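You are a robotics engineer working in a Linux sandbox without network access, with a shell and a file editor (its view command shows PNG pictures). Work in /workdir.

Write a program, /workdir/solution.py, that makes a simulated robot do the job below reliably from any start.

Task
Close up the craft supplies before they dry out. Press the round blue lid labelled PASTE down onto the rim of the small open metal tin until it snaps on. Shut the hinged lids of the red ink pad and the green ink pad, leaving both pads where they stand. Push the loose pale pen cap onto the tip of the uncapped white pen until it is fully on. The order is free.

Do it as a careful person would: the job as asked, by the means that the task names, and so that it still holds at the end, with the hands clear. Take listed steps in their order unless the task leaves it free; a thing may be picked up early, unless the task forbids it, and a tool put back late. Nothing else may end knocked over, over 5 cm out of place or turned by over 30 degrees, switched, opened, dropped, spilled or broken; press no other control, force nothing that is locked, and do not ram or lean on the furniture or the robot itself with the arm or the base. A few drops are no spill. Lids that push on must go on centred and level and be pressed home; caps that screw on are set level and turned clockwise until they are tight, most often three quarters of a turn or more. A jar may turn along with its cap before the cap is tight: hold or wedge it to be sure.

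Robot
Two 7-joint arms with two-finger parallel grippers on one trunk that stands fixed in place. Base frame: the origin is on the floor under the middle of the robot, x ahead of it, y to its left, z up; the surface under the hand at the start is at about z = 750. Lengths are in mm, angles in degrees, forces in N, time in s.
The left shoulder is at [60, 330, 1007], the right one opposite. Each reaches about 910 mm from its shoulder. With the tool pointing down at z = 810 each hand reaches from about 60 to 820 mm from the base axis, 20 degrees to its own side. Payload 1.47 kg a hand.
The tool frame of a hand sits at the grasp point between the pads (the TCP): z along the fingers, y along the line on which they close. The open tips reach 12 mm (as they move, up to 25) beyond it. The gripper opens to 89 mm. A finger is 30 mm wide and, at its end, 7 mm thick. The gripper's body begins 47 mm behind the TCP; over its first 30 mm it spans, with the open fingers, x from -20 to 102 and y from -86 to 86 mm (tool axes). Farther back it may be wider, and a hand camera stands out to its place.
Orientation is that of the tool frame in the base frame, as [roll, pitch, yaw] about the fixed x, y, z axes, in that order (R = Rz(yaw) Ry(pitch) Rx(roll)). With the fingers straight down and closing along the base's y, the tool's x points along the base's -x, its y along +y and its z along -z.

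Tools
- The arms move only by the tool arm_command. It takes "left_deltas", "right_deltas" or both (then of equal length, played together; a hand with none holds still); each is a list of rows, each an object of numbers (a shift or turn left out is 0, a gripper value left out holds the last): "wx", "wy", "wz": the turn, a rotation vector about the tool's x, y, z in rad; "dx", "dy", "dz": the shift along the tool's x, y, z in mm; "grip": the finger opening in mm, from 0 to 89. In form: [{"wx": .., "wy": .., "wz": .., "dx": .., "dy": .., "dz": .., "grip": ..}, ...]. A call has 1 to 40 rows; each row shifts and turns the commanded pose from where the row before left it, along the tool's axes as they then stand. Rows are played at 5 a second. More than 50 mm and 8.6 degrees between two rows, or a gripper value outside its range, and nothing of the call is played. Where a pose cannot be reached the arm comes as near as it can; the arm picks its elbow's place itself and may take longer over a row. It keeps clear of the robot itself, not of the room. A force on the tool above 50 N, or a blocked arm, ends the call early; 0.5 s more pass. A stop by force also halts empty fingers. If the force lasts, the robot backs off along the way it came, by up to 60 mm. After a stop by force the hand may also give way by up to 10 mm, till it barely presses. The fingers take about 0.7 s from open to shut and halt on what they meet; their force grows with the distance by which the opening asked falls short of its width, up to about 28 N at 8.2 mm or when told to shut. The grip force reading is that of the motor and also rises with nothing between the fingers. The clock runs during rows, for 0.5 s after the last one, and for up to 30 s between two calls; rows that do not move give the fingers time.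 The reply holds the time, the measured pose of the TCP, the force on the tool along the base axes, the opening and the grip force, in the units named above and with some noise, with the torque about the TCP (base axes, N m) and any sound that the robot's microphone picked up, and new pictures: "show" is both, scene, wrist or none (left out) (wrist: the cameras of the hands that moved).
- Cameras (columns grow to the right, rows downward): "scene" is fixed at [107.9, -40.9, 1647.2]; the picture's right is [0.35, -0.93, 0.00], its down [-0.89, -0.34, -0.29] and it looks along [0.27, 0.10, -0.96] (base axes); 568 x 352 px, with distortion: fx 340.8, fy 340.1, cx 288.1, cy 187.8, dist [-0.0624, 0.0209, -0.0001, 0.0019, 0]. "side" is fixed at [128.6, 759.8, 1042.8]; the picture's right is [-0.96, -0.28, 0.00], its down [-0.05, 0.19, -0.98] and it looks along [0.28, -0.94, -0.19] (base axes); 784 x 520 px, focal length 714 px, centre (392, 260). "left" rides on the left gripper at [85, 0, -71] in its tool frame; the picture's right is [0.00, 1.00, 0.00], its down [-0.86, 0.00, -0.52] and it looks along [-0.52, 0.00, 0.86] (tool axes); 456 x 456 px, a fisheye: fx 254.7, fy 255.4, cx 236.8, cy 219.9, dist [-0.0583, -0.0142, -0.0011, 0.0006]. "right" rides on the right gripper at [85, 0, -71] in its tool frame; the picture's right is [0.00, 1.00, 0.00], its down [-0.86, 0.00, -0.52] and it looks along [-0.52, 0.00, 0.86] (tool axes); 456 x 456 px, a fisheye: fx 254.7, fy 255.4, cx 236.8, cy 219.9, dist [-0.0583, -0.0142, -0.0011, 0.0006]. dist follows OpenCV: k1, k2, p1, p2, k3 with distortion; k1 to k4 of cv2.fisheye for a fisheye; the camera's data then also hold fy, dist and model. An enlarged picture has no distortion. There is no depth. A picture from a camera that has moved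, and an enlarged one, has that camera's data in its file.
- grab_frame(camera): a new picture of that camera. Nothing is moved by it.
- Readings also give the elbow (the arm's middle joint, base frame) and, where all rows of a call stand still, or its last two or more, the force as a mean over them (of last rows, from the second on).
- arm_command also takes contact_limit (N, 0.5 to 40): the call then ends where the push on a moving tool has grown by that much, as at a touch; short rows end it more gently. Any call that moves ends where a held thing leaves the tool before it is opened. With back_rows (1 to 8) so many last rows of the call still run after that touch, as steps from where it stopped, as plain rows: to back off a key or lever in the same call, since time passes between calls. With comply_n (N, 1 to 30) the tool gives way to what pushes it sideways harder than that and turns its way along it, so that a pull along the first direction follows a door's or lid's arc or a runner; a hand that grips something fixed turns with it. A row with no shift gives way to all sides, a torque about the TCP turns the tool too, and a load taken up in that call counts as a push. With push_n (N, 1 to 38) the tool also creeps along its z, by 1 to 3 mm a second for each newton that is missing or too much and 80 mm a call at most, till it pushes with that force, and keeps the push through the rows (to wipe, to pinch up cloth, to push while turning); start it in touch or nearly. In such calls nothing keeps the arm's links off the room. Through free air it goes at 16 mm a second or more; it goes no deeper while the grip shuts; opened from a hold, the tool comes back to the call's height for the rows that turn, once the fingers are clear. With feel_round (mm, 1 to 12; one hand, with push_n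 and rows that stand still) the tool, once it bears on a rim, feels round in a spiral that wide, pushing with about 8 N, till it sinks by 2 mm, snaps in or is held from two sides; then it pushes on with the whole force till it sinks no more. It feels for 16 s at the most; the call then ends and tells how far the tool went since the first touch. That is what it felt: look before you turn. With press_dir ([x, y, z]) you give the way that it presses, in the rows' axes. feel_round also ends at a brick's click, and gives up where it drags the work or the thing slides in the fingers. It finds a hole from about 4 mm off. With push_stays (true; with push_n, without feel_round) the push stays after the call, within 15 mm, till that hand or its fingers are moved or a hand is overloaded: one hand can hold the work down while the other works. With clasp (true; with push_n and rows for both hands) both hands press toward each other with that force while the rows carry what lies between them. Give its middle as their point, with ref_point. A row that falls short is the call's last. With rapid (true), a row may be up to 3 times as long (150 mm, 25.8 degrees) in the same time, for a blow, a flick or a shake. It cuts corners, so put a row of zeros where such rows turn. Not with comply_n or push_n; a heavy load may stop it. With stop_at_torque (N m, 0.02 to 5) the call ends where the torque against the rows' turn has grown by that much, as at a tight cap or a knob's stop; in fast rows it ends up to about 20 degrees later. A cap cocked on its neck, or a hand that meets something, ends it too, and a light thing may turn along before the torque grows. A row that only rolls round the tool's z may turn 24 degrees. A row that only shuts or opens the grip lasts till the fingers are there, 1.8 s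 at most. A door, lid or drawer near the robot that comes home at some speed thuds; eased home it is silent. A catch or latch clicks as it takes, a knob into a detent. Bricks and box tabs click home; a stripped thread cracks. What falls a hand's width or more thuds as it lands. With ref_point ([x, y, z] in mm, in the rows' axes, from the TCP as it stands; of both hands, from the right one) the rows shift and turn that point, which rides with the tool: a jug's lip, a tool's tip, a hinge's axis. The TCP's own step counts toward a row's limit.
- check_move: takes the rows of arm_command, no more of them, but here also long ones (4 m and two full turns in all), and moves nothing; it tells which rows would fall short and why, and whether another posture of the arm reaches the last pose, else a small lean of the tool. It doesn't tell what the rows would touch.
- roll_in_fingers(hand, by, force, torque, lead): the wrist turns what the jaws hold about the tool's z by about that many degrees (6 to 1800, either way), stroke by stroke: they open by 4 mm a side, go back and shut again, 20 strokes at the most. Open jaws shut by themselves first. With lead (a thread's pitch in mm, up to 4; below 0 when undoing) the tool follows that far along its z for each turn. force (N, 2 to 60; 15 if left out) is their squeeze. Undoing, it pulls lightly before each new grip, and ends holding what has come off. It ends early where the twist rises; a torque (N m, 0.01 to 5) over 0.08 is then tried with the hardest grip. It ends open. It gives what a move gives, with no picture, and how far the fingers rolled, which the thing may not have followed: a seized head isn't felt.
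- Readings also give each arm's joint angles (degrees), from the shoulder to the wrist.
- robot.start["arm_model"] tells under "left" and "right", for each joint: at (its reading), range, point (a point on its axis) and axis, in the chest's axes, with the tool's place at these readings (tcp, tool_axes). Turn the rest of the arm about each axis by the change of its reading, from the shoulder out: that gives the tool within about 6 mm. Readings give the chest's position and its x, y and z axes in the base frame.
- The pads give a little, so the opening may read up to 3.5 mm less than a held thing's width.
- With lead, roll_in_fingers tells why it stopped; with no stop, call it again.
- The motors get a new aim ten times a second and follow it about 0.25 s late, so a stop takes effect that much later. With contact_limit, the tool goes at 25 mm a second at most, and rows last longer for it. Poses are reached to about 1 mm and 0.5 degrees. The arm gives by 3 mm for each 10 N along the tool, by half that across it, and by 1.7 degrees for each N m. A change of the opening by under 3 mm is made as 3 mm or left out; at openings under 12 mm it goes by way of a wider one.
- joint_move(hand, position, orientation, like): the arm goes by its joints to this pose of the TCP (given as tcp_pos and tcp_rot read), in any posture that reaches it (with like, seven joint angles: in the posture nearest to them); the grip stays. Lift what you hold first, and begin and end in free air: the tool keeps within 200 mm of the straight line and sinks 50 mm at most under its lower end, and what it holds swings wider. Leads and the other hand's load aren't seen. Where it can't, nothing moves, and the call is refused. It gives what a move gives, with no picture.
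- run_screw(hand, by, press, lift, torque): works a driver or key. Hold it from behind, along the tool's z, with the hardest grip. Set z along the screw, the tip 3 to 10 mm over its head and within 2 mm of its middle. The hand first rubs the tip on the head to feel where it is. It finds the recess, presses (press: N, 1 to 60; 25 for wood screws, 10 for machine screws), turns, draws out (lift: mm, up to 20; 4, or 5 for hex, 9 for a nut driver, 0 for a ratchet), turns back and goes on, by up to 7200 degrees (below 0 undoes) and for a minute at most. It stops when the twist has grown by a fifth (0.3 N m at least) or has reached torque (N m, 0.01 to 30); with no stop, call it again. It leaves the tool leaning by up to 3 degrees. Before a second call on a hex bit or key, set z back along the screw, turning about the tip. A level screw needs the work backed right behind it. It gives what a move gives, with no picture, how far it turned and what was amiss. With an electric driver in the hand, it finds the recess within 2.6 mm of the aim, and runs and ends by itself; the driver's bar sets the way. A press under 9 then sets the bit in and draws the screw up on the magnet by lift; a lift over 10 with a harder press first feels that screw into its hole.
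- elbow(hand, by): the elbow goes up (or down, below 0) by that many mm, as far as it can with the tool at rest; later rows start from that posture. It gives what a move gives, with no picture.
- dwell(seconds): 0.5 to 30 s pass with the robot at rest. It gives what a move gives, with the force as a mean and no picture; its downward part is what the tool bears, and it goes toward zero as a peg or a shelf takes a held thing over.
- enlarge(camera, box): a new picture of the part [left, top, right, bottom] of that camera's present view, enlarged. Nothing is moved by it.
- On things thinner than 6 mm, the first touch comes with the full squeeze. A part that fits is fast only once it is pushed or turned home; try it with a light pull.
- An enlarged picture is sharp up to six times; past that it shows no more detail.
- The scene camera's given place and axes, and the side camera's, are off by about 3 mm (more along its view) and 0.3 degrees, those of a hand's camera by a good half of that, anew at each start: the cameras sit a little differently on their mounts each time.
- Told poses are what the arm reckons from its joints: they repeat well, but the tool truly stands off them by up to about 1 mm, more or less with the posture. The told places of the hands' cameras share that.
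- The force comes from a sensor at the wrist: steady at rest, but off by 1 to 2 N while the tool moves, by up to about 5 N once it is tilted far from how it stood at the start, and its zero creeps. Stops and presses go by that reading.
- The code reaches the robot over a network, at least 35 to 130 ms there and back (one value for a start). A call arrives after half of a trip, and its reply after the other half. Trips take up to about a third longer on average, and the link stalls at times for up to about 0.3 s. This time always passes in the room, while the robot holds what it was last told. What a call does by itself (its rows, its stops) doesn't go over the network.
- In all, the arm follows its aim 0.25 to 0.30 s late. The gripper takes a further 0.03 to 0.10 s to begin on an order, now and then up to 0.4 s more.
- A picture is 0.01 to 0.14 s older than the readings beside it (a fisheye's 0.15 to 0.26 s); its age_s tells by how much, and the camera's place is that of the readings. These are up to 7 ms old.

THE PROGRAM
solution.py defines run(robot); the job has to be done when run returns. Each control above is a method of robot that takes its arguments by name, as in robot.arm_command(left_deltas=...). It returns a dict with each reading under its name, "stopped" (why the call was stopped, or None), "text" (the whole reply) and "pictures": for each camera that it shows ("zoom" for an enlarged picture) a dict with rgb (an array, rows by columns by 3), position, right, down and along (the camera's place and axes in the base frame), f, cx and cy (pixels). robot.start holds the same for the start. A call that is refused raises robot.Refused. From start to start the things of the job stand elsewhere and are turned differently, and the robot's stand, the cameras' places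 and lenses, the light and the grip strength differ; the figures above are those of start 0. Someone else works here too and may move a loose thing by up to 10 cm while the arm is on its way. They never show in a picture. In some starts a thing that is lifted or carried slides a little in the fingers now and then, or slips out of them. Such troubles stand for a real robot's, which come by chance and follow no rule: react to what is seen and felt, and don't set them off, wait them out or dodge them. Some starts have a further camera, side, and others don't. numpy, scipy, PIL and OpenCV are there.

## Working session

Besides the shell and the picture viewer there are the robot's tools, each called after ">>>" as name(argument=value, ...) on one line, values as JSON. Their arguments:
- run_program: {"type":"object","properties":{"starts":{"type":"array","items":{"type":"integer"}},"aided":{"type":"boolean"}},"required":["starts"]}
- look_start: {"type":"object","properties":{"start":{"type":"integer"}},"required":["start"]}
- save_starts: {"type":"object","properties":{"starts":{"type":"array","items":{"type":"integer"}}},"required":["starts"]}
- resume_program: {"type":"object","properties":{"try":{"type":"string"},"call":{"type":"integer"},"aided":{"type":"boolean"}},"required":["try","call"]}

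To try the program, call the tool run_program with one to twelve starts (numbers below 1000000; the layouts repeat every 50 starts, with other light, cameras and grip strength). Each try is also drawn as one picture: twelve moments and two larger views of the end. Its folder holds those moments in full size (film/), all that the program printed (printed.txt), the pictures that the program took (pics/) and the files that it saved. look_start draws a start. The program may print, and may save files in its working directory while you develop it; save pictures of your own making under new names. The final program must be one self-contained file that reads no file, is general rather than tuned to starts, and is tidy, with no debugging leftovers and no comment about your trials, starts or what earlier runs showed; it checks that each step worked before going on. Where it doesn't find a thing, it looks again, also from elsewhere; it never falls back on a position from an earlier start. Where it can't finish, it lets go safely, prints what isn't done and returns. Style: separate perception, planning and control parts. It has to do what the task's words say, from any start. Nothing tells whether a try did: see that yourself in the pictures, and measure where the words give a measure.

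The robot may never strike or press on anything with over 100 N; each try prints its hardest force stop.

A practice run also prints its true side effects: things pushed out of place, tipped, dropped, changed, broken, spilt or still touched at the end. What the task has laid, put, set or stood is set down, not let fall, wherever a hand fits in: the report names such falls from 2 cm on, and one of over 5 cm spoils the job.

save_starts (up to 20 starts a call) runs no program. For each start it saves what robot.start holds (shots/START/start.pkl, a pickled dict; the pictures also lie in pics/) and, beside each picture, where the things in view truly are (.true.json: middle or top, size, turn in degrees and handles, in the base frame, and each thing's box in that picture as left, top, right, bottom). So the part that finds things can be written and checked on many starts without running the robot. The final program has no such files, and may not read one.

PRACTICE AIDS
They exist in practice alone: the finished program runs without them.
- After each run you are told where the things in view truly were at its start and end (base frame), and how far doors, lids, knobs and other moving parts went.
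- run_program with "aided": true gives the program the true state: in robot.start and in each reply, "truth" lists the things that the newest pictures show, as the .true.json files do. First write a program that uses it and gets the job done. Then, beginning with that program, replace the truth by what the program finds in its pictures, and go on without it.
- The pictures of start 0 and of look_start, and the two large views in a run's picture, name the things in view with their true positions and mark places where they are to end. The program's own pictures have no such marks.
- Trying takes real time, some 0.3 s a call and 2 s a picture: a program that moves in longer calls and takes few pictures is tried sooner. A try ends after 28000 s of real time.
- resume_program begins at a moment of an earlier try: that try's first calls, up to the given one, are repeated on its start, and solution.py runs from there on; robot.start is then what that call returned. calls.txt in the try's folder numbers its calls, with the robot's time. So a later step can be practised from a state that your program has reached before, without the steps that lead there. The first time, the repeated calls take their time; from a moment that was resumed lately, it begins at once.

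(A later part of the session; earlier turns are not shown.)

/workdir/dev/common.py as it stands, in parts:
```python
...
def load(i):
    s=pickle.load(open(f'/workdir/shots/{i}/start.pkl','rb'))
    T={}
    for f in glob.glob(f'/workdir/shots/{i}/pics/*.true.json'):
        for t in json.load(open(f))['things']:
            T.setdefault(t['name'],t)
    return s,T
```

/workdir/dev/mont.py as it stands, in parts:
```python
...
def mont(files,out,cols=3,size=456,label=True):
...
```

```bash
cd /workdir; ls; ls dev runs | head -120; cat dev/lib0.py; cat dev/common.py; cat dev/mont.py; nproc; free -g
```

```text
dev
pics
runs
shots
solution.py
start0
dev:
common.py
e1.py
e10.py
e11.py
e2.py
e3.py
e4.py
e5.py
e6.py
e7.py
e8.py
e9.py
lib0.py
mont.py
tab.py

runs:
003_start0
004_start0
005_start0
006_start0
007_start0
008_start0
009_start0
010_start0
011_start0
012_start10
012_start2
013_start0
013_start1
013_start13
013_start18
013_start25
013_start27
013_start29
013_start3
013_start4
013_start5
013_start6
013_start9
import numpy as np, cv2, pickle
from scipy.spatial.transform import Rotation as Rot

def unit(v):
    v=np.asarray(v,float); return v/np.linalg.norm(v)
def down(yaw=0,pitch=0):
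    """tool down; yaw turns about base z; pitch about tool y"""
    return Rot.from_euler('z',yaw,degrees=True).as_matrix()@np.diag([-1.,1,-1])@Rot.from_euler('y',pitch,degrees=True).as_matrix()
class Bot:
    def __init__(s,robot):
        s.r=robot; s.last=robot.start; s.truth={}; s.note(robot.start); s.n=0; s.cmd={h:s.pose(h) for h in ('left','right')}
    def note(s,rep):
        if 'left_tcp_pos' in rep: s.last=rep
        for t in rep.get('truth',[]) or []:
            if isinstance(t,dict): s.truth[t['name']]=t
        return rep
    def pose(s,h):
        return np.array(s.last[h+'_tcp_pos'],float),Rot.from_euler('xyz',s.last[h+'_tcp_rot'],degrees=True).as_matrix()
    def rows(s,h,way,step=40,turn=8,grip=None):
        p,R=s.cmd[h]; rows=[]
        for q,Q in way:
            q=np.array(q,float); Q=R if Q is None else Q
            w=Rot.from_matrix(R.T@Q).as_rotvec()
            n=int(max(1,np.ceil(np.linalg.norm(q-p)/step),np.ceil(np.degrees(np.linalg.norm(w))/turn)))
            d=(q-p)/n; dR=Rot.from_rotvec(w/n).as_matrix()
            for i in range(n):
                l=R.T@d
                rows.append(dict(dx=float(l[0]),dy=float(l[1]),dz=float(l[2]),wx=float(w[0]/n),wy=float(w[1]/n),wz=float(w[2]/n)))
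                R=R@dR
            p=q;R=Q
        s.cmd[h]=(p,R)
        if grip is not None: rows[0]['grip']=grip
        return rows
    def go(s,h,*way,step=40,turn=8,grip=None,still=0,**kw):
        rows=s.rows(h,way,step,turn,grip)+[{'dx':0}]*still
        while rows:
            rep=s.note(s.r.arm_command(**{h+'_deltas':rows[:40]},**kw)); rows=rows[40:]
            if rep['stopped']:
                s.cmd[h]=s.pose(h); break
        s.say(h,rep,'go->%s'%np.round(way[-1][0],1))
        return rep
    def push(s,h,f,n=8,**kw):
        r=s.note(s.r.arm_command(**{h+'_deltas':[{'dz':0}]*n},push_n=f,**kw)); s.say(h,r,'push %d'%f); return r
    def back(s,h,d):
        r=s.note(s.r.arm_command(**{h+'_deltas':[{'dz':-d/3}]*3+[{'dz':0}]})); s.say(h,r,'back'); s.cmd[h]=s.pose(h)
    def T(s,*ns):
        s.frame('scene')
        for n in ns:
            t=s.truth.get(n); print('   T',n,t and (t['centre'],t.get('yaw'),t.get('tilt'),t.get('now'),t.get('size')))
    def grip(s,h,w,**kw):
        rep=s.note(s.r.arm_command(**{h+'_deltas':[{'grip':w}]},**kw)); s.say(h,rep,'grip %s'%w); return rep
    def say(s,h,rep,tag=''):
        extra=[l for l in rep['text'].split('\n') if not l.startswith(('left_','right_','chest','clock','truth','right joints','left joints'))]
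        print('%.1f'%rep['clock'],h,tag,rep[h+'_tcp_pos'],rep[h+'_tcp_rot'],'F',rep[h+'_force'],'w',rep[h+'_grip_width'],rep[h+'_grip_force'],' | '.join(extra).replace('the force on the tool changed by as much as was asked; the commanded pose now lies on the row\'s line, as far along as the tool got','CONTACT')[:300])
    def save(s,name,pic):
        pickle.dump((pic,{k:v for k,v in s.last.items() if k!='pictures'}),open(name+'.pkl','wb'))
    def frame(s,cam):
        return s.note(s.r.grab_frame(camera=cam))['pictures'][cam]
    def zoom(s,cam,box):
        return s.note(s.r.enlarge(camera=cam,box=[int(round(b)) for b in box]))['pictures']['zoom']
def project(pic,P):
    P=np.asarray(P,float)-pic['position']
    x,y,z=P@pic['right'],P@pic['down'],P@pic['along']
    m=pic.get('model')
    if m=='fisheye':
        r=np.hypot(x,y)+1e-9; t=np.arctan2(r,z); k=pic['dist']
        s=t*(1+k[0]*t**2+k[1]*t**4+k[2]*t**6+k[3]*t**8)/r; u,v=x*s,y*s
    else:
        u,v=x/z,y/z
        if m=='radial':
            k1,k2,p1,p2,k3=pic['dist']; r2=u*u+v*v; g=1+k1*r2+k2*r2**2+k3*r2**3
            u,v=u*g+2*p1*u*v+p2*(r2+2*u*u),v*g+p1*(r2+2*v*v)+2*p2*u*v
    return np.stack([pic['cx']+pic['f']*u,pic['cy']+pic.get('fy',pic['f'])*v],-1)
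def zoom_at(b,cam,pic,P,half):
    P=np.array(P,float); uv=project(pic,P); r=pic['f']*half/np.linalg.norm(P-pic['position'])
    H,W=pic['rgb'].shape[:2]
    return b.zoom(cam,[max(0,uv[0]-r),max(0,uv[1]-r),min(W,uv[0]+r),min(H,uv[1]+r)])

def tip(w): return 25-52.3+np.sqrt(52.3**2-(w/2-10)**2)
class Kin:
    def __init__(s,start,h):
        m=start['arm_model'][h]; C=np.array(start['chest axes']).T; o=np.array(start['chest position'])
        s.at=np.array(m['at']); s.rng=np.array(m['range'])
        s.pt=np.array(m['point'])@C.T+o; s.ax=np.array([unit(a) for a in np.array(m['axis'])@C.T])
        s.tcp=C@m['tcp']+o; s.R=C@np.array(m['tool_axes']).T
    def fk(s,q):
        R=np.eye(3); t=np.zeros(3); pts=[];axs=[]
        for p,a,d in zip(s.pt,s.ax,np.radians(q-s.at)):
            pts.append(R@p+t); axs.append(R@a)
            E=Rot.from_rotvec(a*d).as_matrix(); t=t+R@(p-E@p); R=R@E
        return R@s.tcp+t,R@s.R,np.array(pts),np.array(axs)
    def ik(s,p,R,j3=-30):
        best=None
        for j7 in (-120,0,120):
            q=np.array([55,-15,j3,120,0,60,j7],float)
            for it in range(60):
                P,Q,pts,axs=s.fk(q)
                e=np.r_[(p-P)/300,Rot.from_matrix(R@Q.T).as_rotvec()]
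                J=np.r_[np.cross(axs,P-pts).T/300,axs.T]; J[:,2]=0
                dq=np.degrees(J.T@np.linalg.solve(J@J.T+1e-4*np.eye(6),e)); dq*=min(1,20/np.abs(dq).max()); q+=dq
                if np.abs(e).max()<1e-4: break
            q[6]=(q[6]+180)%360-180
            if np.abs(e).max()<1e-3: return q
def jm(b,h,p,R,j3=-30):
    q=Kin(b.r.start,h).ik(np.array(p,float),R,j3)
    r=b.note(b.r.joint_move(hand=h,position=list(map(float,p)),orientation=Rot.from_matrix(R).as_euler('xyz',degrees=True).tolist(),like=q.tolist()))
    b.say(h,r,'jm'); print('    q',q.round(0),r[h+'_joint angles'],r[h+'_elbow']); b.cmd[h]=(np.array(p,float),R)
import pickle, json, glob, numpy as np
def load(i):
    s=pickle.load(open(f'/workdir/shots/{i}/start.pkl','rb'))
    T={}
    for f in glob.glob(f'/workdir/shots/{i}/pics/*.true.json'):
        for t in json.load(open(f))['things']:
            T.setdefault(t['name'],t)
    return s,T
import sys,cv2,numpy as np,pickle
def mont(files,out,cols=3,size=456,label=True):
    ims=[]
    for f in files:
        if isinstance(f,str):
            im=cv2.imread(f) if f.endswith('png') else pickle.load(open(f,'rb'))[0]['rgb'][:,:,::-1]
        else: im=f
        k=size/max(im.shape[:2]); im=cv2.resize(im,None,fx=k,fy=k,interpolation=cv2.INTER_AREA if k<1 else cv2.INTER_CUBIC)
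        c=np.zeros((size,size,3),np.uint8); c[:im.shape[0],:im.shape[1]]=im[:size,:size]
        if label and isinstance(f,str): cv2.putText(c,'/'.join(f.split('/')[-2:])[:-4],(4,14),0,0.45,(0,0,255),1)
        ims.append(c)
    while len(ims)%cols: ims.append(np.zeros_like(ims[0]))
    cv2.imwrite(out,np.vstack([np.hstack(ims[i:i+cols]) for i in range(0,len(ims),cols)]))
if __name__=='__main__':
    mont(sys.argv[3:],'/tmp/m.png',int(sys.argv[1]),int(sys.argv[2]))
2
               total        used        free      shared  buff/cache   available
Mem:               3           0           3           0           0           3
Swap:              0           0           0
```

```bash
cd /workdir; cat dev/e10.py; echo -----; cat dev/e11.py; echo ----; cat dev/tab.py
```

```text
def run(robot):
    b=Bot(robot); quiet=b.say; b.say=lambda *a:None
    d=np.array([np.cos(np.radians(-12)),np.sin(np.radians(-12)),0]); n=np.cross([0,0,1],d)
    def C(name): return np.array(b.truth[name]['centre'],float)
    def do(rows,h='right',**kw): return b.note(robot.arm_command(**{h+'_deltas':rows},**kw))
    jm(b,'left',[400,280,950],down(0),0)
    jm(b,'right',[450,-130,950],down(0),0)
    b.frame('right')
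    cap=C('white pen cap'); pen=C('white pen'); pen0=pen.copy()
    b.grip('right',30)
    jm(b,'right',[cap[0],cap[1]-8,880],down(-270),0)
    b.go('right',([cap[0],cap[1]-8,775.8],None),still=1); r=b.grip('right',0); print('w',r['right_grip_width'])
    b.go('right',([cap[0],cap[1]-8,790],None),step=10)
    pen[2]=790
    b.go('right',([cap[0],pen[1]+60,790],None),step=20)
    b.go('right',(pen+d*112+n*60,down(-192)),step=20)
    b.go('right',(pen+d*112,None),step=20)
    r=b.go('right',(pen+d*112-[0,0,17],None),step=2,contact_limit=2.5,still=2); zc=r['right_tcp_pos'][2]; print('touch',zc,r['right_force'])
    b.cmd['right']=b.pose('right')
    b.grip('left',0)
    jm(b,'left',pen-d*90+[0,0,80],down(-12),0)
    M=np.array([-33,0,21.])
    def at(m,yaw=0,pitch=0):
        R=down(-192)@Rot.from_rotvec(np.radians([0,pitch,yaw])).as_matrix()
        return (m-R@M,R)
    W={'half':(0,[(3,0),(6,0),(4,4),(0,6),(-4,4),(-6,0),(-3,0),(0,0)]),
       'pitch':(0,[(0,3),(0,6),(0,9),(0,6),(0,3),(0,0)]),
       'pre':(8,[(0,6),(0,4),(0,2),(0,0)])}
    rng=np.random.default_rng(1)
    for k in range(5):
      dy=rng.uniform(-2,2); yaw=rng.uniform(-2,2)
      for name,(p0,w) in W.items():
        b.frame('left'); b.frame('right'); pen=C('white pen'); pen[2]=775.3
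        b.go('left',(pen-d*88+[0,0,25],None),(pen-d*88,None),(pen-d*82,None),still=1,step=10)
        m=pen+d*67+n*dy; m[2]=zc+0.7-21
        do(b.rows('right',[at(m+d*6,yaw,p0)],step=10)+[{'dz':0}])
        f0=np.array(b.last['left_force'])
        m=m-d*(16.5+6)
        r=do(b.rows('right',[at(m,yaw,p0)],step=3)+[{'dz':0}]*3); F=lambda r:round(float(-(np.array(r['left_force'])-f0)@d),1); log=[F(r)]
        for i in range(3):
            if log[-1]<1: break
            r=do(b.rows('right',[at(m,yaw+a,c) for a,c in w])+[{'dz':0}]*3); log.append(F(r))
        r=do(b.rows('right',[at(m-d*8,yaw,0)],step=3)+[{'dz':0}]*3)
        b.frame('right'); b.frame('scene'); v=C('white pen cap')-C('white pen')
        print('%.1f %.1f'%(dy,yaw),name,log,'then',F(r),'ov %.1f dz %.0f'%(92-v@d,v[2]),r['right_force'],r['stopped'])
        if r['right_grip_width']<5: return
        b.cmd['right']=b.pose('right') if r['stopped'] else b.cmd['right']
        do(b.rows('right',[at(m,0,0)],step=4))
        for i in range(2): b.go('left',(pen-d*88,None),(pen-d*88+[0,0,25],None),step=10)
        b.grip('left',25); b.go('left',(pen-d*60+[0,0,25],None),(pen-d*60+[0,0,0.7],None),still=1,step=15); b.grip('left',0)
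        do(b.rows('right',[at(m+d*32,0,0)],step=6))
        q=pen0-d*60; q[2]=776; b.go('left',(q,None),step=5,still=1)
        b.grip('left',25); b.go('left',(q+[0,0,25],None),step=15); b.grip('left',0)
-----
def run(robot):
    b=Bot(robot); b.say=lambda *a:None
    i,tin,off=TAB['%.1f'%robot.start['left_tcp_pos'][0]+'_%.1f'%robot.start['right_tcp_pos'][1]]
    rng=np.random.default_rng(i); off=np.array(off+[0.])
    out={}
    def goto(h,p,R):
        q=Kin(robot.start,h).ik(np.array(p,float),R,0)
        b.note(robot.joint_move(hand=h,position=list(map(float,p)),orientation=Rot.from_matrix(R).as_euler('xyz',degrees=True).tolist(),like=q.tolist()))
        b.note(robot.dwell(seconds=0.5))
    def shot(h,tag,pts):
        p,R=b.pose(h); pic=dict(robot.start['pictures'][h]); 
        pic.update(position=p+R@[85,0,-71],right=R@[0,1,0],down=R@[-0.856,0,-0.517],along=R@[-0.517,0,0.856])
        uv=project(pic,pts); lo=np.clip(uv.min(0),0,455); hi=np.clip(uv.max(0),0,455)
        z=b.zoom(h,[lo[0],lo[1],hi[0],hi[1]]); z['tcp']=(p,R); z['w']=b.last[h+'_grip_width']; z['hand']=h; out[tag]=z
    def look(h,tag,c,H,half,yaw=0,lean=12):
        c=np.array(c,float); R=down(yaw); cam=c+R[:,0]*H*np.tan(np.radians(lean)); cam[2]=750+H
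        goto(h,cam-R@[85,0,-71],R)
        shot(h,tag,np.array([c+R@[a*half,e*half,0] for a,e in [(1,0),(-1,0),(0,1),(0,-1)]]))
    def fingers(h):
        p,R=b.pose(h); shot(h,'fingers_'+h,np.array([p+R@v for v in [(20,60,15),(20,-60,15),(-20,0,-25)]]))
    J=lambda:np.r_[rng.uniform(-6,6,2),0]
    goto('left',[420,300,1000],down(0))
    look('right','s0',[400,-150,750],400,230); look('right','s1',[600,-150,750],400,230)
    look('right','green',off+[450,-240,765]+J(),240,100,yaw=rng.choice([0,0,-90,180]),lean=20)
    look('right','lid',off+[470,-70,755]+J(),180,60); fingers('right')
    if tin[1]<0: look('right','tin',np.array(tin+[772])+J(),195,55,lean=15)
    goto('right',[450,-100,950],down(0))
    look('right','cap',off+[371,-145,755]+J(),175,45,yaw=90,lean=15)
    look('right','pen',off+[446,7,755]+J(),210,85,yaw=168)
    goto('right',[420,-300,1000],down(90))
    look('left','s2',[400,150,750],400,230); look('left','s3',[600,150,750],400,230)
    look('left','red',off+[450,200,765]+J(),240,100,yaw=rng.choice([0,0,90,180]),lean=20)
    if tin[1]>=0: look('left','tin',np.array(tin+[772])+J(),195,55,lean=15)
    look('left','lid2',off+[470,-70,755]+J(),180,60); fingers('left')
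    pickle.dump((i,out,b.truth),open('data.pkl','wb'))
----
TAB={'424.2_-198.8': [0, [602.0, -17.0], [-50, 50]], '533.4_-248.2': [1, [351.0, 189.0], [0, 0]], '441.2_-209.1': [2, [624.0, -34.0], [0, 0]], '449.7_-325.4': [3, [299.0, 20.0], [0, 0]], '442.3_-210.1': [4, [439.0, 79.0], [0, 0]], '627.6_-269.8': [5, [252.0, 144.0], [-50, 0]], '387.8_-274.4': [6, [679.0, -83.0], [0, -50]], '565.0_-229.3': [7, [309.0, -21.0], [0, 0]], '440.4_-252.2': [8, [602.0, 64.0], [0, 0]], '475.0_-176.6': [9, [545.0, 152.0], [50, 50]], '422.1_-272.9': [10, [595.0, -27.0], [0, 0]], '479.8_-178.0': [11, [627.0, 13.0], [50, 0]], '487.2_-277.3': [12, [630.0, -51.0], [0, 0]], '488.0_-240.8': [13, [269.0, 2.0], [-50, -50]], '437.9_-224.6': [14, [661.0, -23.0], [0, 0]], '572.2_-235.3': [15, [585.0, -21.0], [0, -50]], '446.0_-241.6': [16, [425.0, 91.0], [0, 0]], '477.3_-204.6': [17, [393.0, 82.0], [-50, 0]], '444.1_-242.9': [18, [452.0, 239.0], [0, -50]], '430.8_-250.8': [19, [612.0, 25.0], [0, 0]], '445.1_-237.7': [20, [698.0, -84.0], [0, 0]], '444.2_-344.1': [21, [612.0, -5.0], [0, -50]], '471.8_-195.6': [22, [624.0, -3.0], [0, 50]], '491.5_-254.8': [23, [353.0, 193.0], [0, 0]], '438.2_-199.2': [24, [638.0, -17.0], [50, 50]], '442.0_-238.5': [25, [710.0, 57.0], [50, 0]], '454.7_-178.8': [26, [690.0, 85.0], [50, 50]], '445.9_-252.2': [27, [541.0, -33.0], [-50, 0]], '450.4_-265.3': [28, [647.0, -82.0], [50, 0]], '456.7_-248.0': [29, [472.0, 53.0], [0, -50]], '509.4_-306.3': [30, [594.0, -68.0], [-50, -50]], '555.7_-257.4': [31, [660.0, -90.0], [0, 0]], '427.3_-242.7': [32, [320.0, 80.0], [0, 0]], '566.1_-167.9': [33, [368.0, 215.0], [50, 50]], '444.8_-242.5': [34, [635.0, 70.0], [0, 0]], '434.1_-260.1': [35, [588.0, 9.0], [0, 50]], '432.0_-168.4': [36, [359.0, 154.0], [50, 50]], '433.8_-191.6': [37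, [559.0, 117.0], [0, 50]], '450.8_-255.8': [38, [610.0, -67.0], [-50, 0]], '477.6_-137.2': [39, [302.0, 165.0], [0, 50]]}
```

```bash
cd /workdir; cat > dev/ds.py <<'E'
import pickle,glob,numpy as np,sys
sys.path.insert(0,'/workdir/dev')
from mont import mont
IDS=[0,1,3,4,5,6,9,13,18,27,29]
_c={}
def data(i):
    if i not in _c:
        _c[i]=pickle.load(open(f'/workdir/runs/013_start{i}/data.pkl','rb'))
    return _c[i]
E
python3 - <<'E'
import sys; sys.path.insert(0,'dev')
from ds import *
_,out,T=data(1)
for k,v in out.items(): print(k,v['rgb'].shape,round(v['f']),round(v['cx']),round(v['cy']),np.round(v['position']))
for k,v in T.items(): print(v)
mont([v['rgb'][:,:,::-1] for v in out.values()],'/tmp/m.png',5,380)
E
```

```text
s0 (456, 456, 3) 235 229 401 [ 316. -151. 1150.]
s1 (456, 456, 3) 239 229 398 [ 515. -150. 1151.]
green (456, 456, 3) 463 227 361 [ 364. -235.  990.]
lid (456, 456, 3) 542 230 462 [438. -72. 930.]
fingers_right (456, 456, 3) 333 228 75 [438. -72. 930.]
cap (456, 456, 3) 780 223 486 [ 372. -188.  925.]
pen (456, 456, 3) 421 224 434 [490.  -2. 960.]
s2 (456, 456, 3) 237 229 400 [ 316.  150. 1150.]
s3 (456, 456, 3) 239 229 399 [ 515.  150. 1150.]
red (456, 456, 3) 463 227 361 [357. 202. 990.]
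tin (456, 456, 3) 645 229 433 [299. 187. 945.]
lid2 (456, 456, 3) 545 232 464 [435. -72. 930.]
fingers_left (456, 456, 3) 333 228 75 [435. -72. 930.]
{'name': 'paste tin', 'centre': [351.0, 189.0, 761.0], 'size': [60.0, 60.0, 22.0], 'yaw': -42.0, 'tilt': 0, 'foot_top_z': [750.0, 772.0]}
{'name': 'lid of the red ink pad', 'centre': [479.0, 200.0, 789.0], 'moves': 'turns', 'axis': [0.0, 1.0, 0.0], 'pivot': [471.0, 200.0, 759.0], 'now': 95.0, 'shut_open': [0.0, 125.0]}
{'name': 'lid of the green ink pad', 'centre': [478.0, -240.0, 789.0], 'moves': 'turns', 'axis': [0.0, 1.0, 0.0], 'pivot': [470.0, -240.0, 759.0], 'now': 95.0, 'shut_open': [0.0, 125.0]}
{'name': 'white pen', 'centre': [446.0, 7.0, 754.0], 'size': [9.0, 9.0, 134.0], 'yaw': -102.0, 'tilt': 90, 'foot_top_z': [749.0, 760.0]}
{'name': 'leaf sticker', 'centre': [688.0, 190.0, 772.0], 'corners': [[694.0, 203.0, 772.0], [684.0, 202.0, 772.0], [681.0, 176.0, 771.0], [689.0, 176.0, 771.0]], 'top_z': 772.0, 'own_corners': [[682.0, 199.0, 772.0], [681.0, 176.0, 771.0], [693.0, 182.0, 772.0], [694.0, 203.0, 772.0]], 'lies_open': 1.0}
{'name': 'orange flower sticker', 'centre': [627.0, 244.0, 771.0], 'corners': [[640.0, 247.0, 771.0], [621.0, 257.0, 771.0], [612.0, 239.0, 771.0], [631.0, 231.0, 771.0]], 'top_z': 771.0, 'own_corners': [[614.0, 252.0, 771.0], [612.0, 239.0, 771.0], [638.0, 235.0, 771.0], [636.0, 254.0, 771.0]], 'lies_open': 1.0}
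{'name': 'pink flower sticker', 'centre': [649.0, 175.0, 771.0], 'corners': [[663.0, 176.0, 771.0], [647.0, 190.0, 771.0], [635.0, 176.0, 770.0], [651.0, 159.0, 770.0]], 'top_z': 771.0, 'own_corners': [[641.0, 188.0, 771.0], [637.0, 168.0, 770.0], [657.0, 163.0, 771.0], [660.0, 183.0, 771.0]], 'lies_open': 1.0}
{'name': 'red ink pad', 'centre': [440.0, 200.0, 756.0], 'size': [85.0, 60.0, 13.0], 'yaw': -90.0, 'tilt': 0, 'foot_top_z': [750.0, 763.0]}
{'name': 'amber flower sticker', 'centre': [658.0, 217.0, 771.0], 'corners': [[672.0, 211.0, 772.0], [663.0, 231.0, 772.0], [645.0, 223.0, 771.0], [652.0, 203.0, 771.0]], 'top_z': 772.0, 'own_corners': [[648.0, 229.0, 771.0], [646.0, 208.0, 771.0], [672.0, 211.0, 772.0], [669.0, 226.0, 772.0]], 'lies_open': 1.0}
{'name': 'olive sprig sticker', 'centre': [663.0, 259.0, 772.0], 'corners': [[670.0, 248.0, 772.0], [669.0, 277.0, 772.0], [655.0, 273.0, 772.0], [658.0, 241.0, 772.0]], 'top_z': 772.0, 'own_corners': [[655.0, 273.0, 772.0], [653.0, 244.0, 772.0], [670.0, 248.0, 772.0], [674.0, 273.0, 772.0]], 'lies_open': 1.0}
{'name': 'green ink pad', 'centre': [440.0, -240.0, 756.0], 'size': [85.0, 60.0, 13.0], 'yaw': -90.0, 'tilt': 0, 'foot_top_z': [750.0, 763.0]}
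{'name': 'flower sticker book', 'centre': [684.0, 234.0, 761.0], 'size': [131.0, 226.0, 23.0], 'yaw': -59.0, 'tilt': 0, 'foot_top_z': [750.0, 773.0]}
{'name': 'green elastic of the sticker book', 'centre': [691.0, 152.0, 755.0], 'corners': [[729.0, 182.0, 751.0], [728.0, 183.0, 759.0], [661.0, 134.0, 759.0], [664.0, 130.0, 759.0]], 'top_z': 760.0, 'own_corners': [[665.0, 142.0, 751.0], [669.0, 130.0, 751.0], [684.0, 138.0, 752.0], [728.0, 183.0, 759.0]], 'lies_open': 0.61}
{'name': 'mint flower sticker', 'centre': [714.0, 212.0, 772.0], 'corners': [[724.0, 203.0, 772.0], [721.0, 223.0, 773.0], [706.0, 220.0, 772.0], [706.0, 201.0, 772.0]], 'top_z': 773.0, 'own_corners': [[708.0, 224.0, 772.0], [706.0, 201.0, 772.0], [724.0, 203.0, 772.0], [723.0, 221.0, 773.0]], 'lies_open': 1.0}
{'name': 'scrap of backing paper', 'centre': [585.0, -285.0, 751.0], 'corners': [[605.0, -301.0, 751.0], [596.0, -262.0, 751.0], [565.0, -269.0, 752.0], [573.0, -308.0, 752.0]], 'top_z': 752.0, 'own_corners': [[565.0, -269.0, 752.0], [573.0, -308.0, 752.0], [605.0, -301.0, 751.0], [596.0, -262.0, 751.0]], 'lies_open': 1.0}
{'name': 'buy gifts sticker', 'centre': [617.0, -213.0, 753.0], 'corners': [[630.0, -196.0, 753.0], [623.0, -193.0, 753.0], [605.0, -229.0, 753.0], [611.0, -233.0, 753.0]], 'top_z': 753.0, 'own_corners': [[616.0, -200.0, 753.0], [605.0, -229.0, 753.0], [618.0, -225.0, 753.0], [630.0, -196.0, 753.0]], 'lies_open': 1.0}
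{'name': 'white pen cap', 'centre': [371.0, -145.0, 755.0], 'size': [10.0, 12.0, 50.0], 'yaw': -180.0, 'tilt': 90, 'foot_top_z': [750.0, 760.0]}
{'name': 'robin sticker', 'centre': [665.0, -241.0, 753.0], 'corners': [[674.0, -255.0, 753.0], [672.0, -224.0, 753.0], [653.0, -231.0, 753.0], [654.0, -258.0, 753.0]], 'top_z': 753.0, 'own_corners': [[653.0, -231.0, 753.0], [654.0, -258.0, 753.0], [674.0, -255.0, 753.0], [675.0, -227.0, 753.0]], 'lies_open': 1.0}
{'name': 'bake cookies sticker', 'centre': [654.0, -189.0, 753.0], 'corners': [[668.0, -168.0, 753.0], [662.0, -165.0, 753.0], [640.0, -209.0, 753.0], [646.0, -212.0, 754.0]], 'top_z': 754.0, 'own_corners': [[654.0, -174.0, 753.0], [640.0, -209.0, 753.0], [654.0, -203.0, 753.0], [668.0, -168.0, 753.0]], 'lies_open': 1.0}
{'name': 'paste tin lid', 'centre': [470.0, -70.0, 754.0], 'size': [69.0, 68.0, 9.0], 'yaw': -90.0, 'tilt': 0, 'foot_top_z': [750.0, 759.0]}
{'name': 'sticker palette board', 'centre': [674.0, -221.0, 751.0], 'size': [100.0, 150.0, 3.0], 'yaw': -117.0, 'tilt': 0, 'foot_top_z': [750.0, 753.0]}
{'name': 'holly sticker', 'centre': [686.0, -200.0, 753.0], 'corners': [[701.0, -197.0, 753.0], [696.0, -187.0, 753.0], [673.0, -203.0, 753.0], [681.0, -217.0, 753.0]], 'top_z': 753.0, 'own_corners': [[677.0, -193.0, 753.0], [681.0, -217.0, 753.0], [690.0, -215.0, 753.0], [696.0, -187.0, 753.0]], 'lies_open': 1.0}
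{'name': 'cover of the dark sticker book', 'centre': [659.0, 397.0, 760.0], 'moves': 'turns', 'axis': [-0.55, 0.84, 0.0], 'pivot': [742.0, 451.0, 760.0], 'now': -0.0, 'shut_open': [0.0, 183.0]}
{'name': 'dark sticker book', 'centre': [659.0, 396.0, 755.0], 'size': [125.0, 198.0, 9.0], 'yaw': -57.0, 'tilt': 0, 'foot_top_z': [750.0, 759.0]}
{'name': 'fir tree sticker', 'centre': [703.0, -261.0, 753.0], 'corners': [[721.0, -264.0, 753.0], [694.0, -245.0, 753.0], [685.0, -262.0, 753.0], [716.0, -273.0, 753.0]], 'top_z': 753.0, 'own_corners': [[690.0, -247.0, 753.0], [689.0, -266.0, 753.0], [716.0, -273.0, 753.0], [716.0, -256.0, 753.0]], 'lies_open': 1.0}
{'name': 'wrap presents sticker', 'centre': [725.0, -220.0, 753.0], 'corners': [[739.0, -217.0, 753.0], [722.0, -205.0, 753.0], [710.0, -223.0, 753.0], [728.0, -234.0, 753.0]], 'top_z': 753.0, 'own_corners': [[715.0, -208.0, 753.0], [713.0, -229.0, 753.0], [734.0, -231.0, 753.0], [736.0, -210.0, 753.0]], 'lies_open': 1.0}
```

View /tmp/m.png

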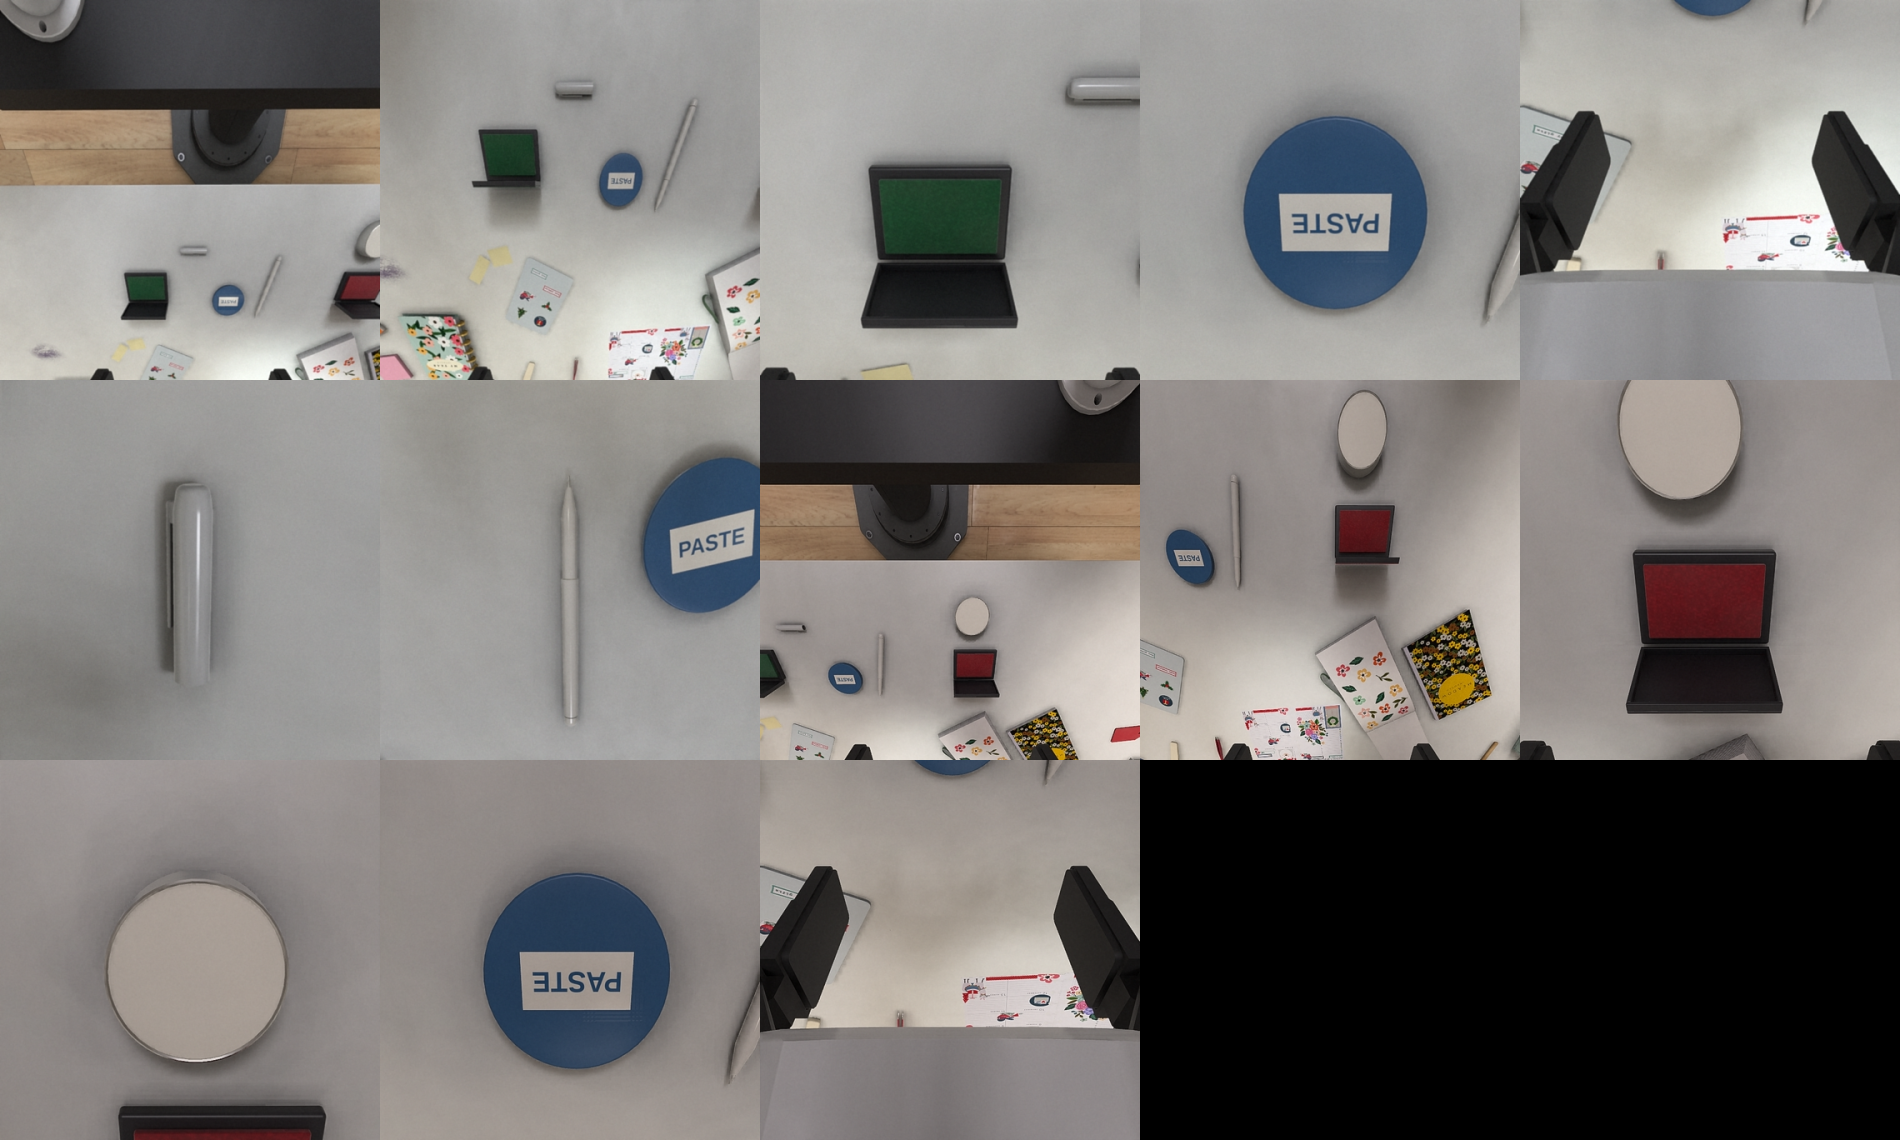

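```bash
cd /workdir; python3 - <<'E'
import sys; sys.path.insert(0,'dev')
from common import *
from collections import defaultdict
D=defaultdict(list)
for i in range(40):
    s,T=load(i)
    for n,t in T.items():
        if 'sticker' in n and 'book' not in n and 'board' not in n: continue
        top=t.get('foot_top_z',[0,t.get('top_z',0)])[1]
        D[n].append((t['centre'][0],t['centre'][1],top,t.get('size')))
for n,v in D.items():
    a=np.array([x[:3] for x in v]); print('%-42s n=%2d x %4d..%4d y %4d..%4d top %d'%(n,len(v),a[:,0].min(),a[:,0].max(),a[:,1].min(),a[:,1].max(),a[:,2].max()),v[0][3])
E
ls runs/00[3-9]*/*.pkl | tr '\n' ' '
```

```text
paste tin                                  n=40 x  252.. 710 y  -90.. 239 top 772 [60.0, 60.0, 22.0]
lid of the red ink pad                     n=40 x  429.. 529 y  150.. 250 top 0 None
lid of the green ink pad                   n=40 x  428.. 528 y -290..-190 top 0 None
white pen                                  n=40 x  396.. 496 y  -43..  58 top 760 [9.0, 9.0, 134.0]
green ink pad                              n=36 x  390.. 490 y -290..-190 top 763 [85.0, 60.0, 13.0]
scrap of backing paper                     n=27 x  535.. 635 y -335..-235 top 753 None
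sticker palette board                      n=16 x  624.. 724 y -271..-171 top 753 [100.0, 150.0, 3.0]
white pen cap                              n=25 x  321.. 421 y -195.. -95 top 760 [10.0, 12.0, 50.0]
paste tin lid                              n=27 x  420.. 520 y -120.. -20 top 759 [69.0, 68.0, 9.0]
red ink pad                                n=38 x  390.. 490 y  150.. 250 top 763 [85.0, 60.0, 13.0]
flower sticker book                        n=18 x  634.. 734 y  184.. 284 top 773 [131.0, 226.0, 23.0]
green elastic of the sticker book          n=17 x  641.. 741 y  102.. 202 top 760 None
runs/003_start0/cap.pkl runs/003_start0/cap_side.pkl runs/003_start0/cap_side_w.pkl runs/003_start0/cap_w.pkl runs/003_start0/lid.pkl runs/003_start0/lid_w.pkl runs/003_start0/pad.pkl runs/003_start0/pad_w.pkl runs/003_start0/pen.pkl runs/003_start0/pen_w.pkl runs/003_start0/scene.pkl runs/003_start0/tin.pkl runs/003_start0/tin_w.pkl runs/004_start0/closed.pkl runs/004_start0/lidend.pkl runs/004_start0/lidheld.pkl runs/004_start0/lidheld_s.pkl runs/004_start0/lidover.pkl runs/004_start0/pad15.pkl runs/004_start0/pad30.pkl runs/004_start0/pad50.pkl runs/004_start0/pad70.pkl runs/004_start0/pad85.pkl runs/004_start0/padend.pkl runs/005_start0/L.pkl runs/005_start0/R.pkl runs/005_start0/both.pkl runs/005_start0/capheld.pkl runs/005_start0/done.pkl runs/005_start0/lidend.pkl runs/005_start0/lidover.pkl runs/005_start0/lidover_s.pkl runs/005_start0/lidtouch_s.pkl runs/005_start0/pushed.pkl runs/005_start0/touch.pkl runs/007_start0/L.pkl runs/007_start0/R.pkl runs/007_start0/both.pkl runs/007_start0/done.pkl runs/007_start0/lidend.pkl runs/007_start0/pushed.pkl runs/007_start0/touch.pkl runs/008_start0/L.pkl runs/008_start0/R.pkl runs/008_start0/both.pkl runs/008_start0/done.pkl runs/008_start0/mouth.pkl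 runs/008_start0/pushed.pkl runs/008_start0/tip.pkl runs/008_start0/touch.pkl runs/008_start0/whole.pkl 
```

```bash
cd /workdir; python3 dev/mont.py 4 456 runs/004_start0/closed.pkl runs/004_start0/lidheld.pkl runs/005_start0/lidover.pkl runs/005_start0/lidend.pkl runs/005_start0/capheld.pkl runs/008_start0/done.pkl runs/008_start0/whole.pkl runs/003_start0/cap_side.pkl
```

```text
(no output)
```

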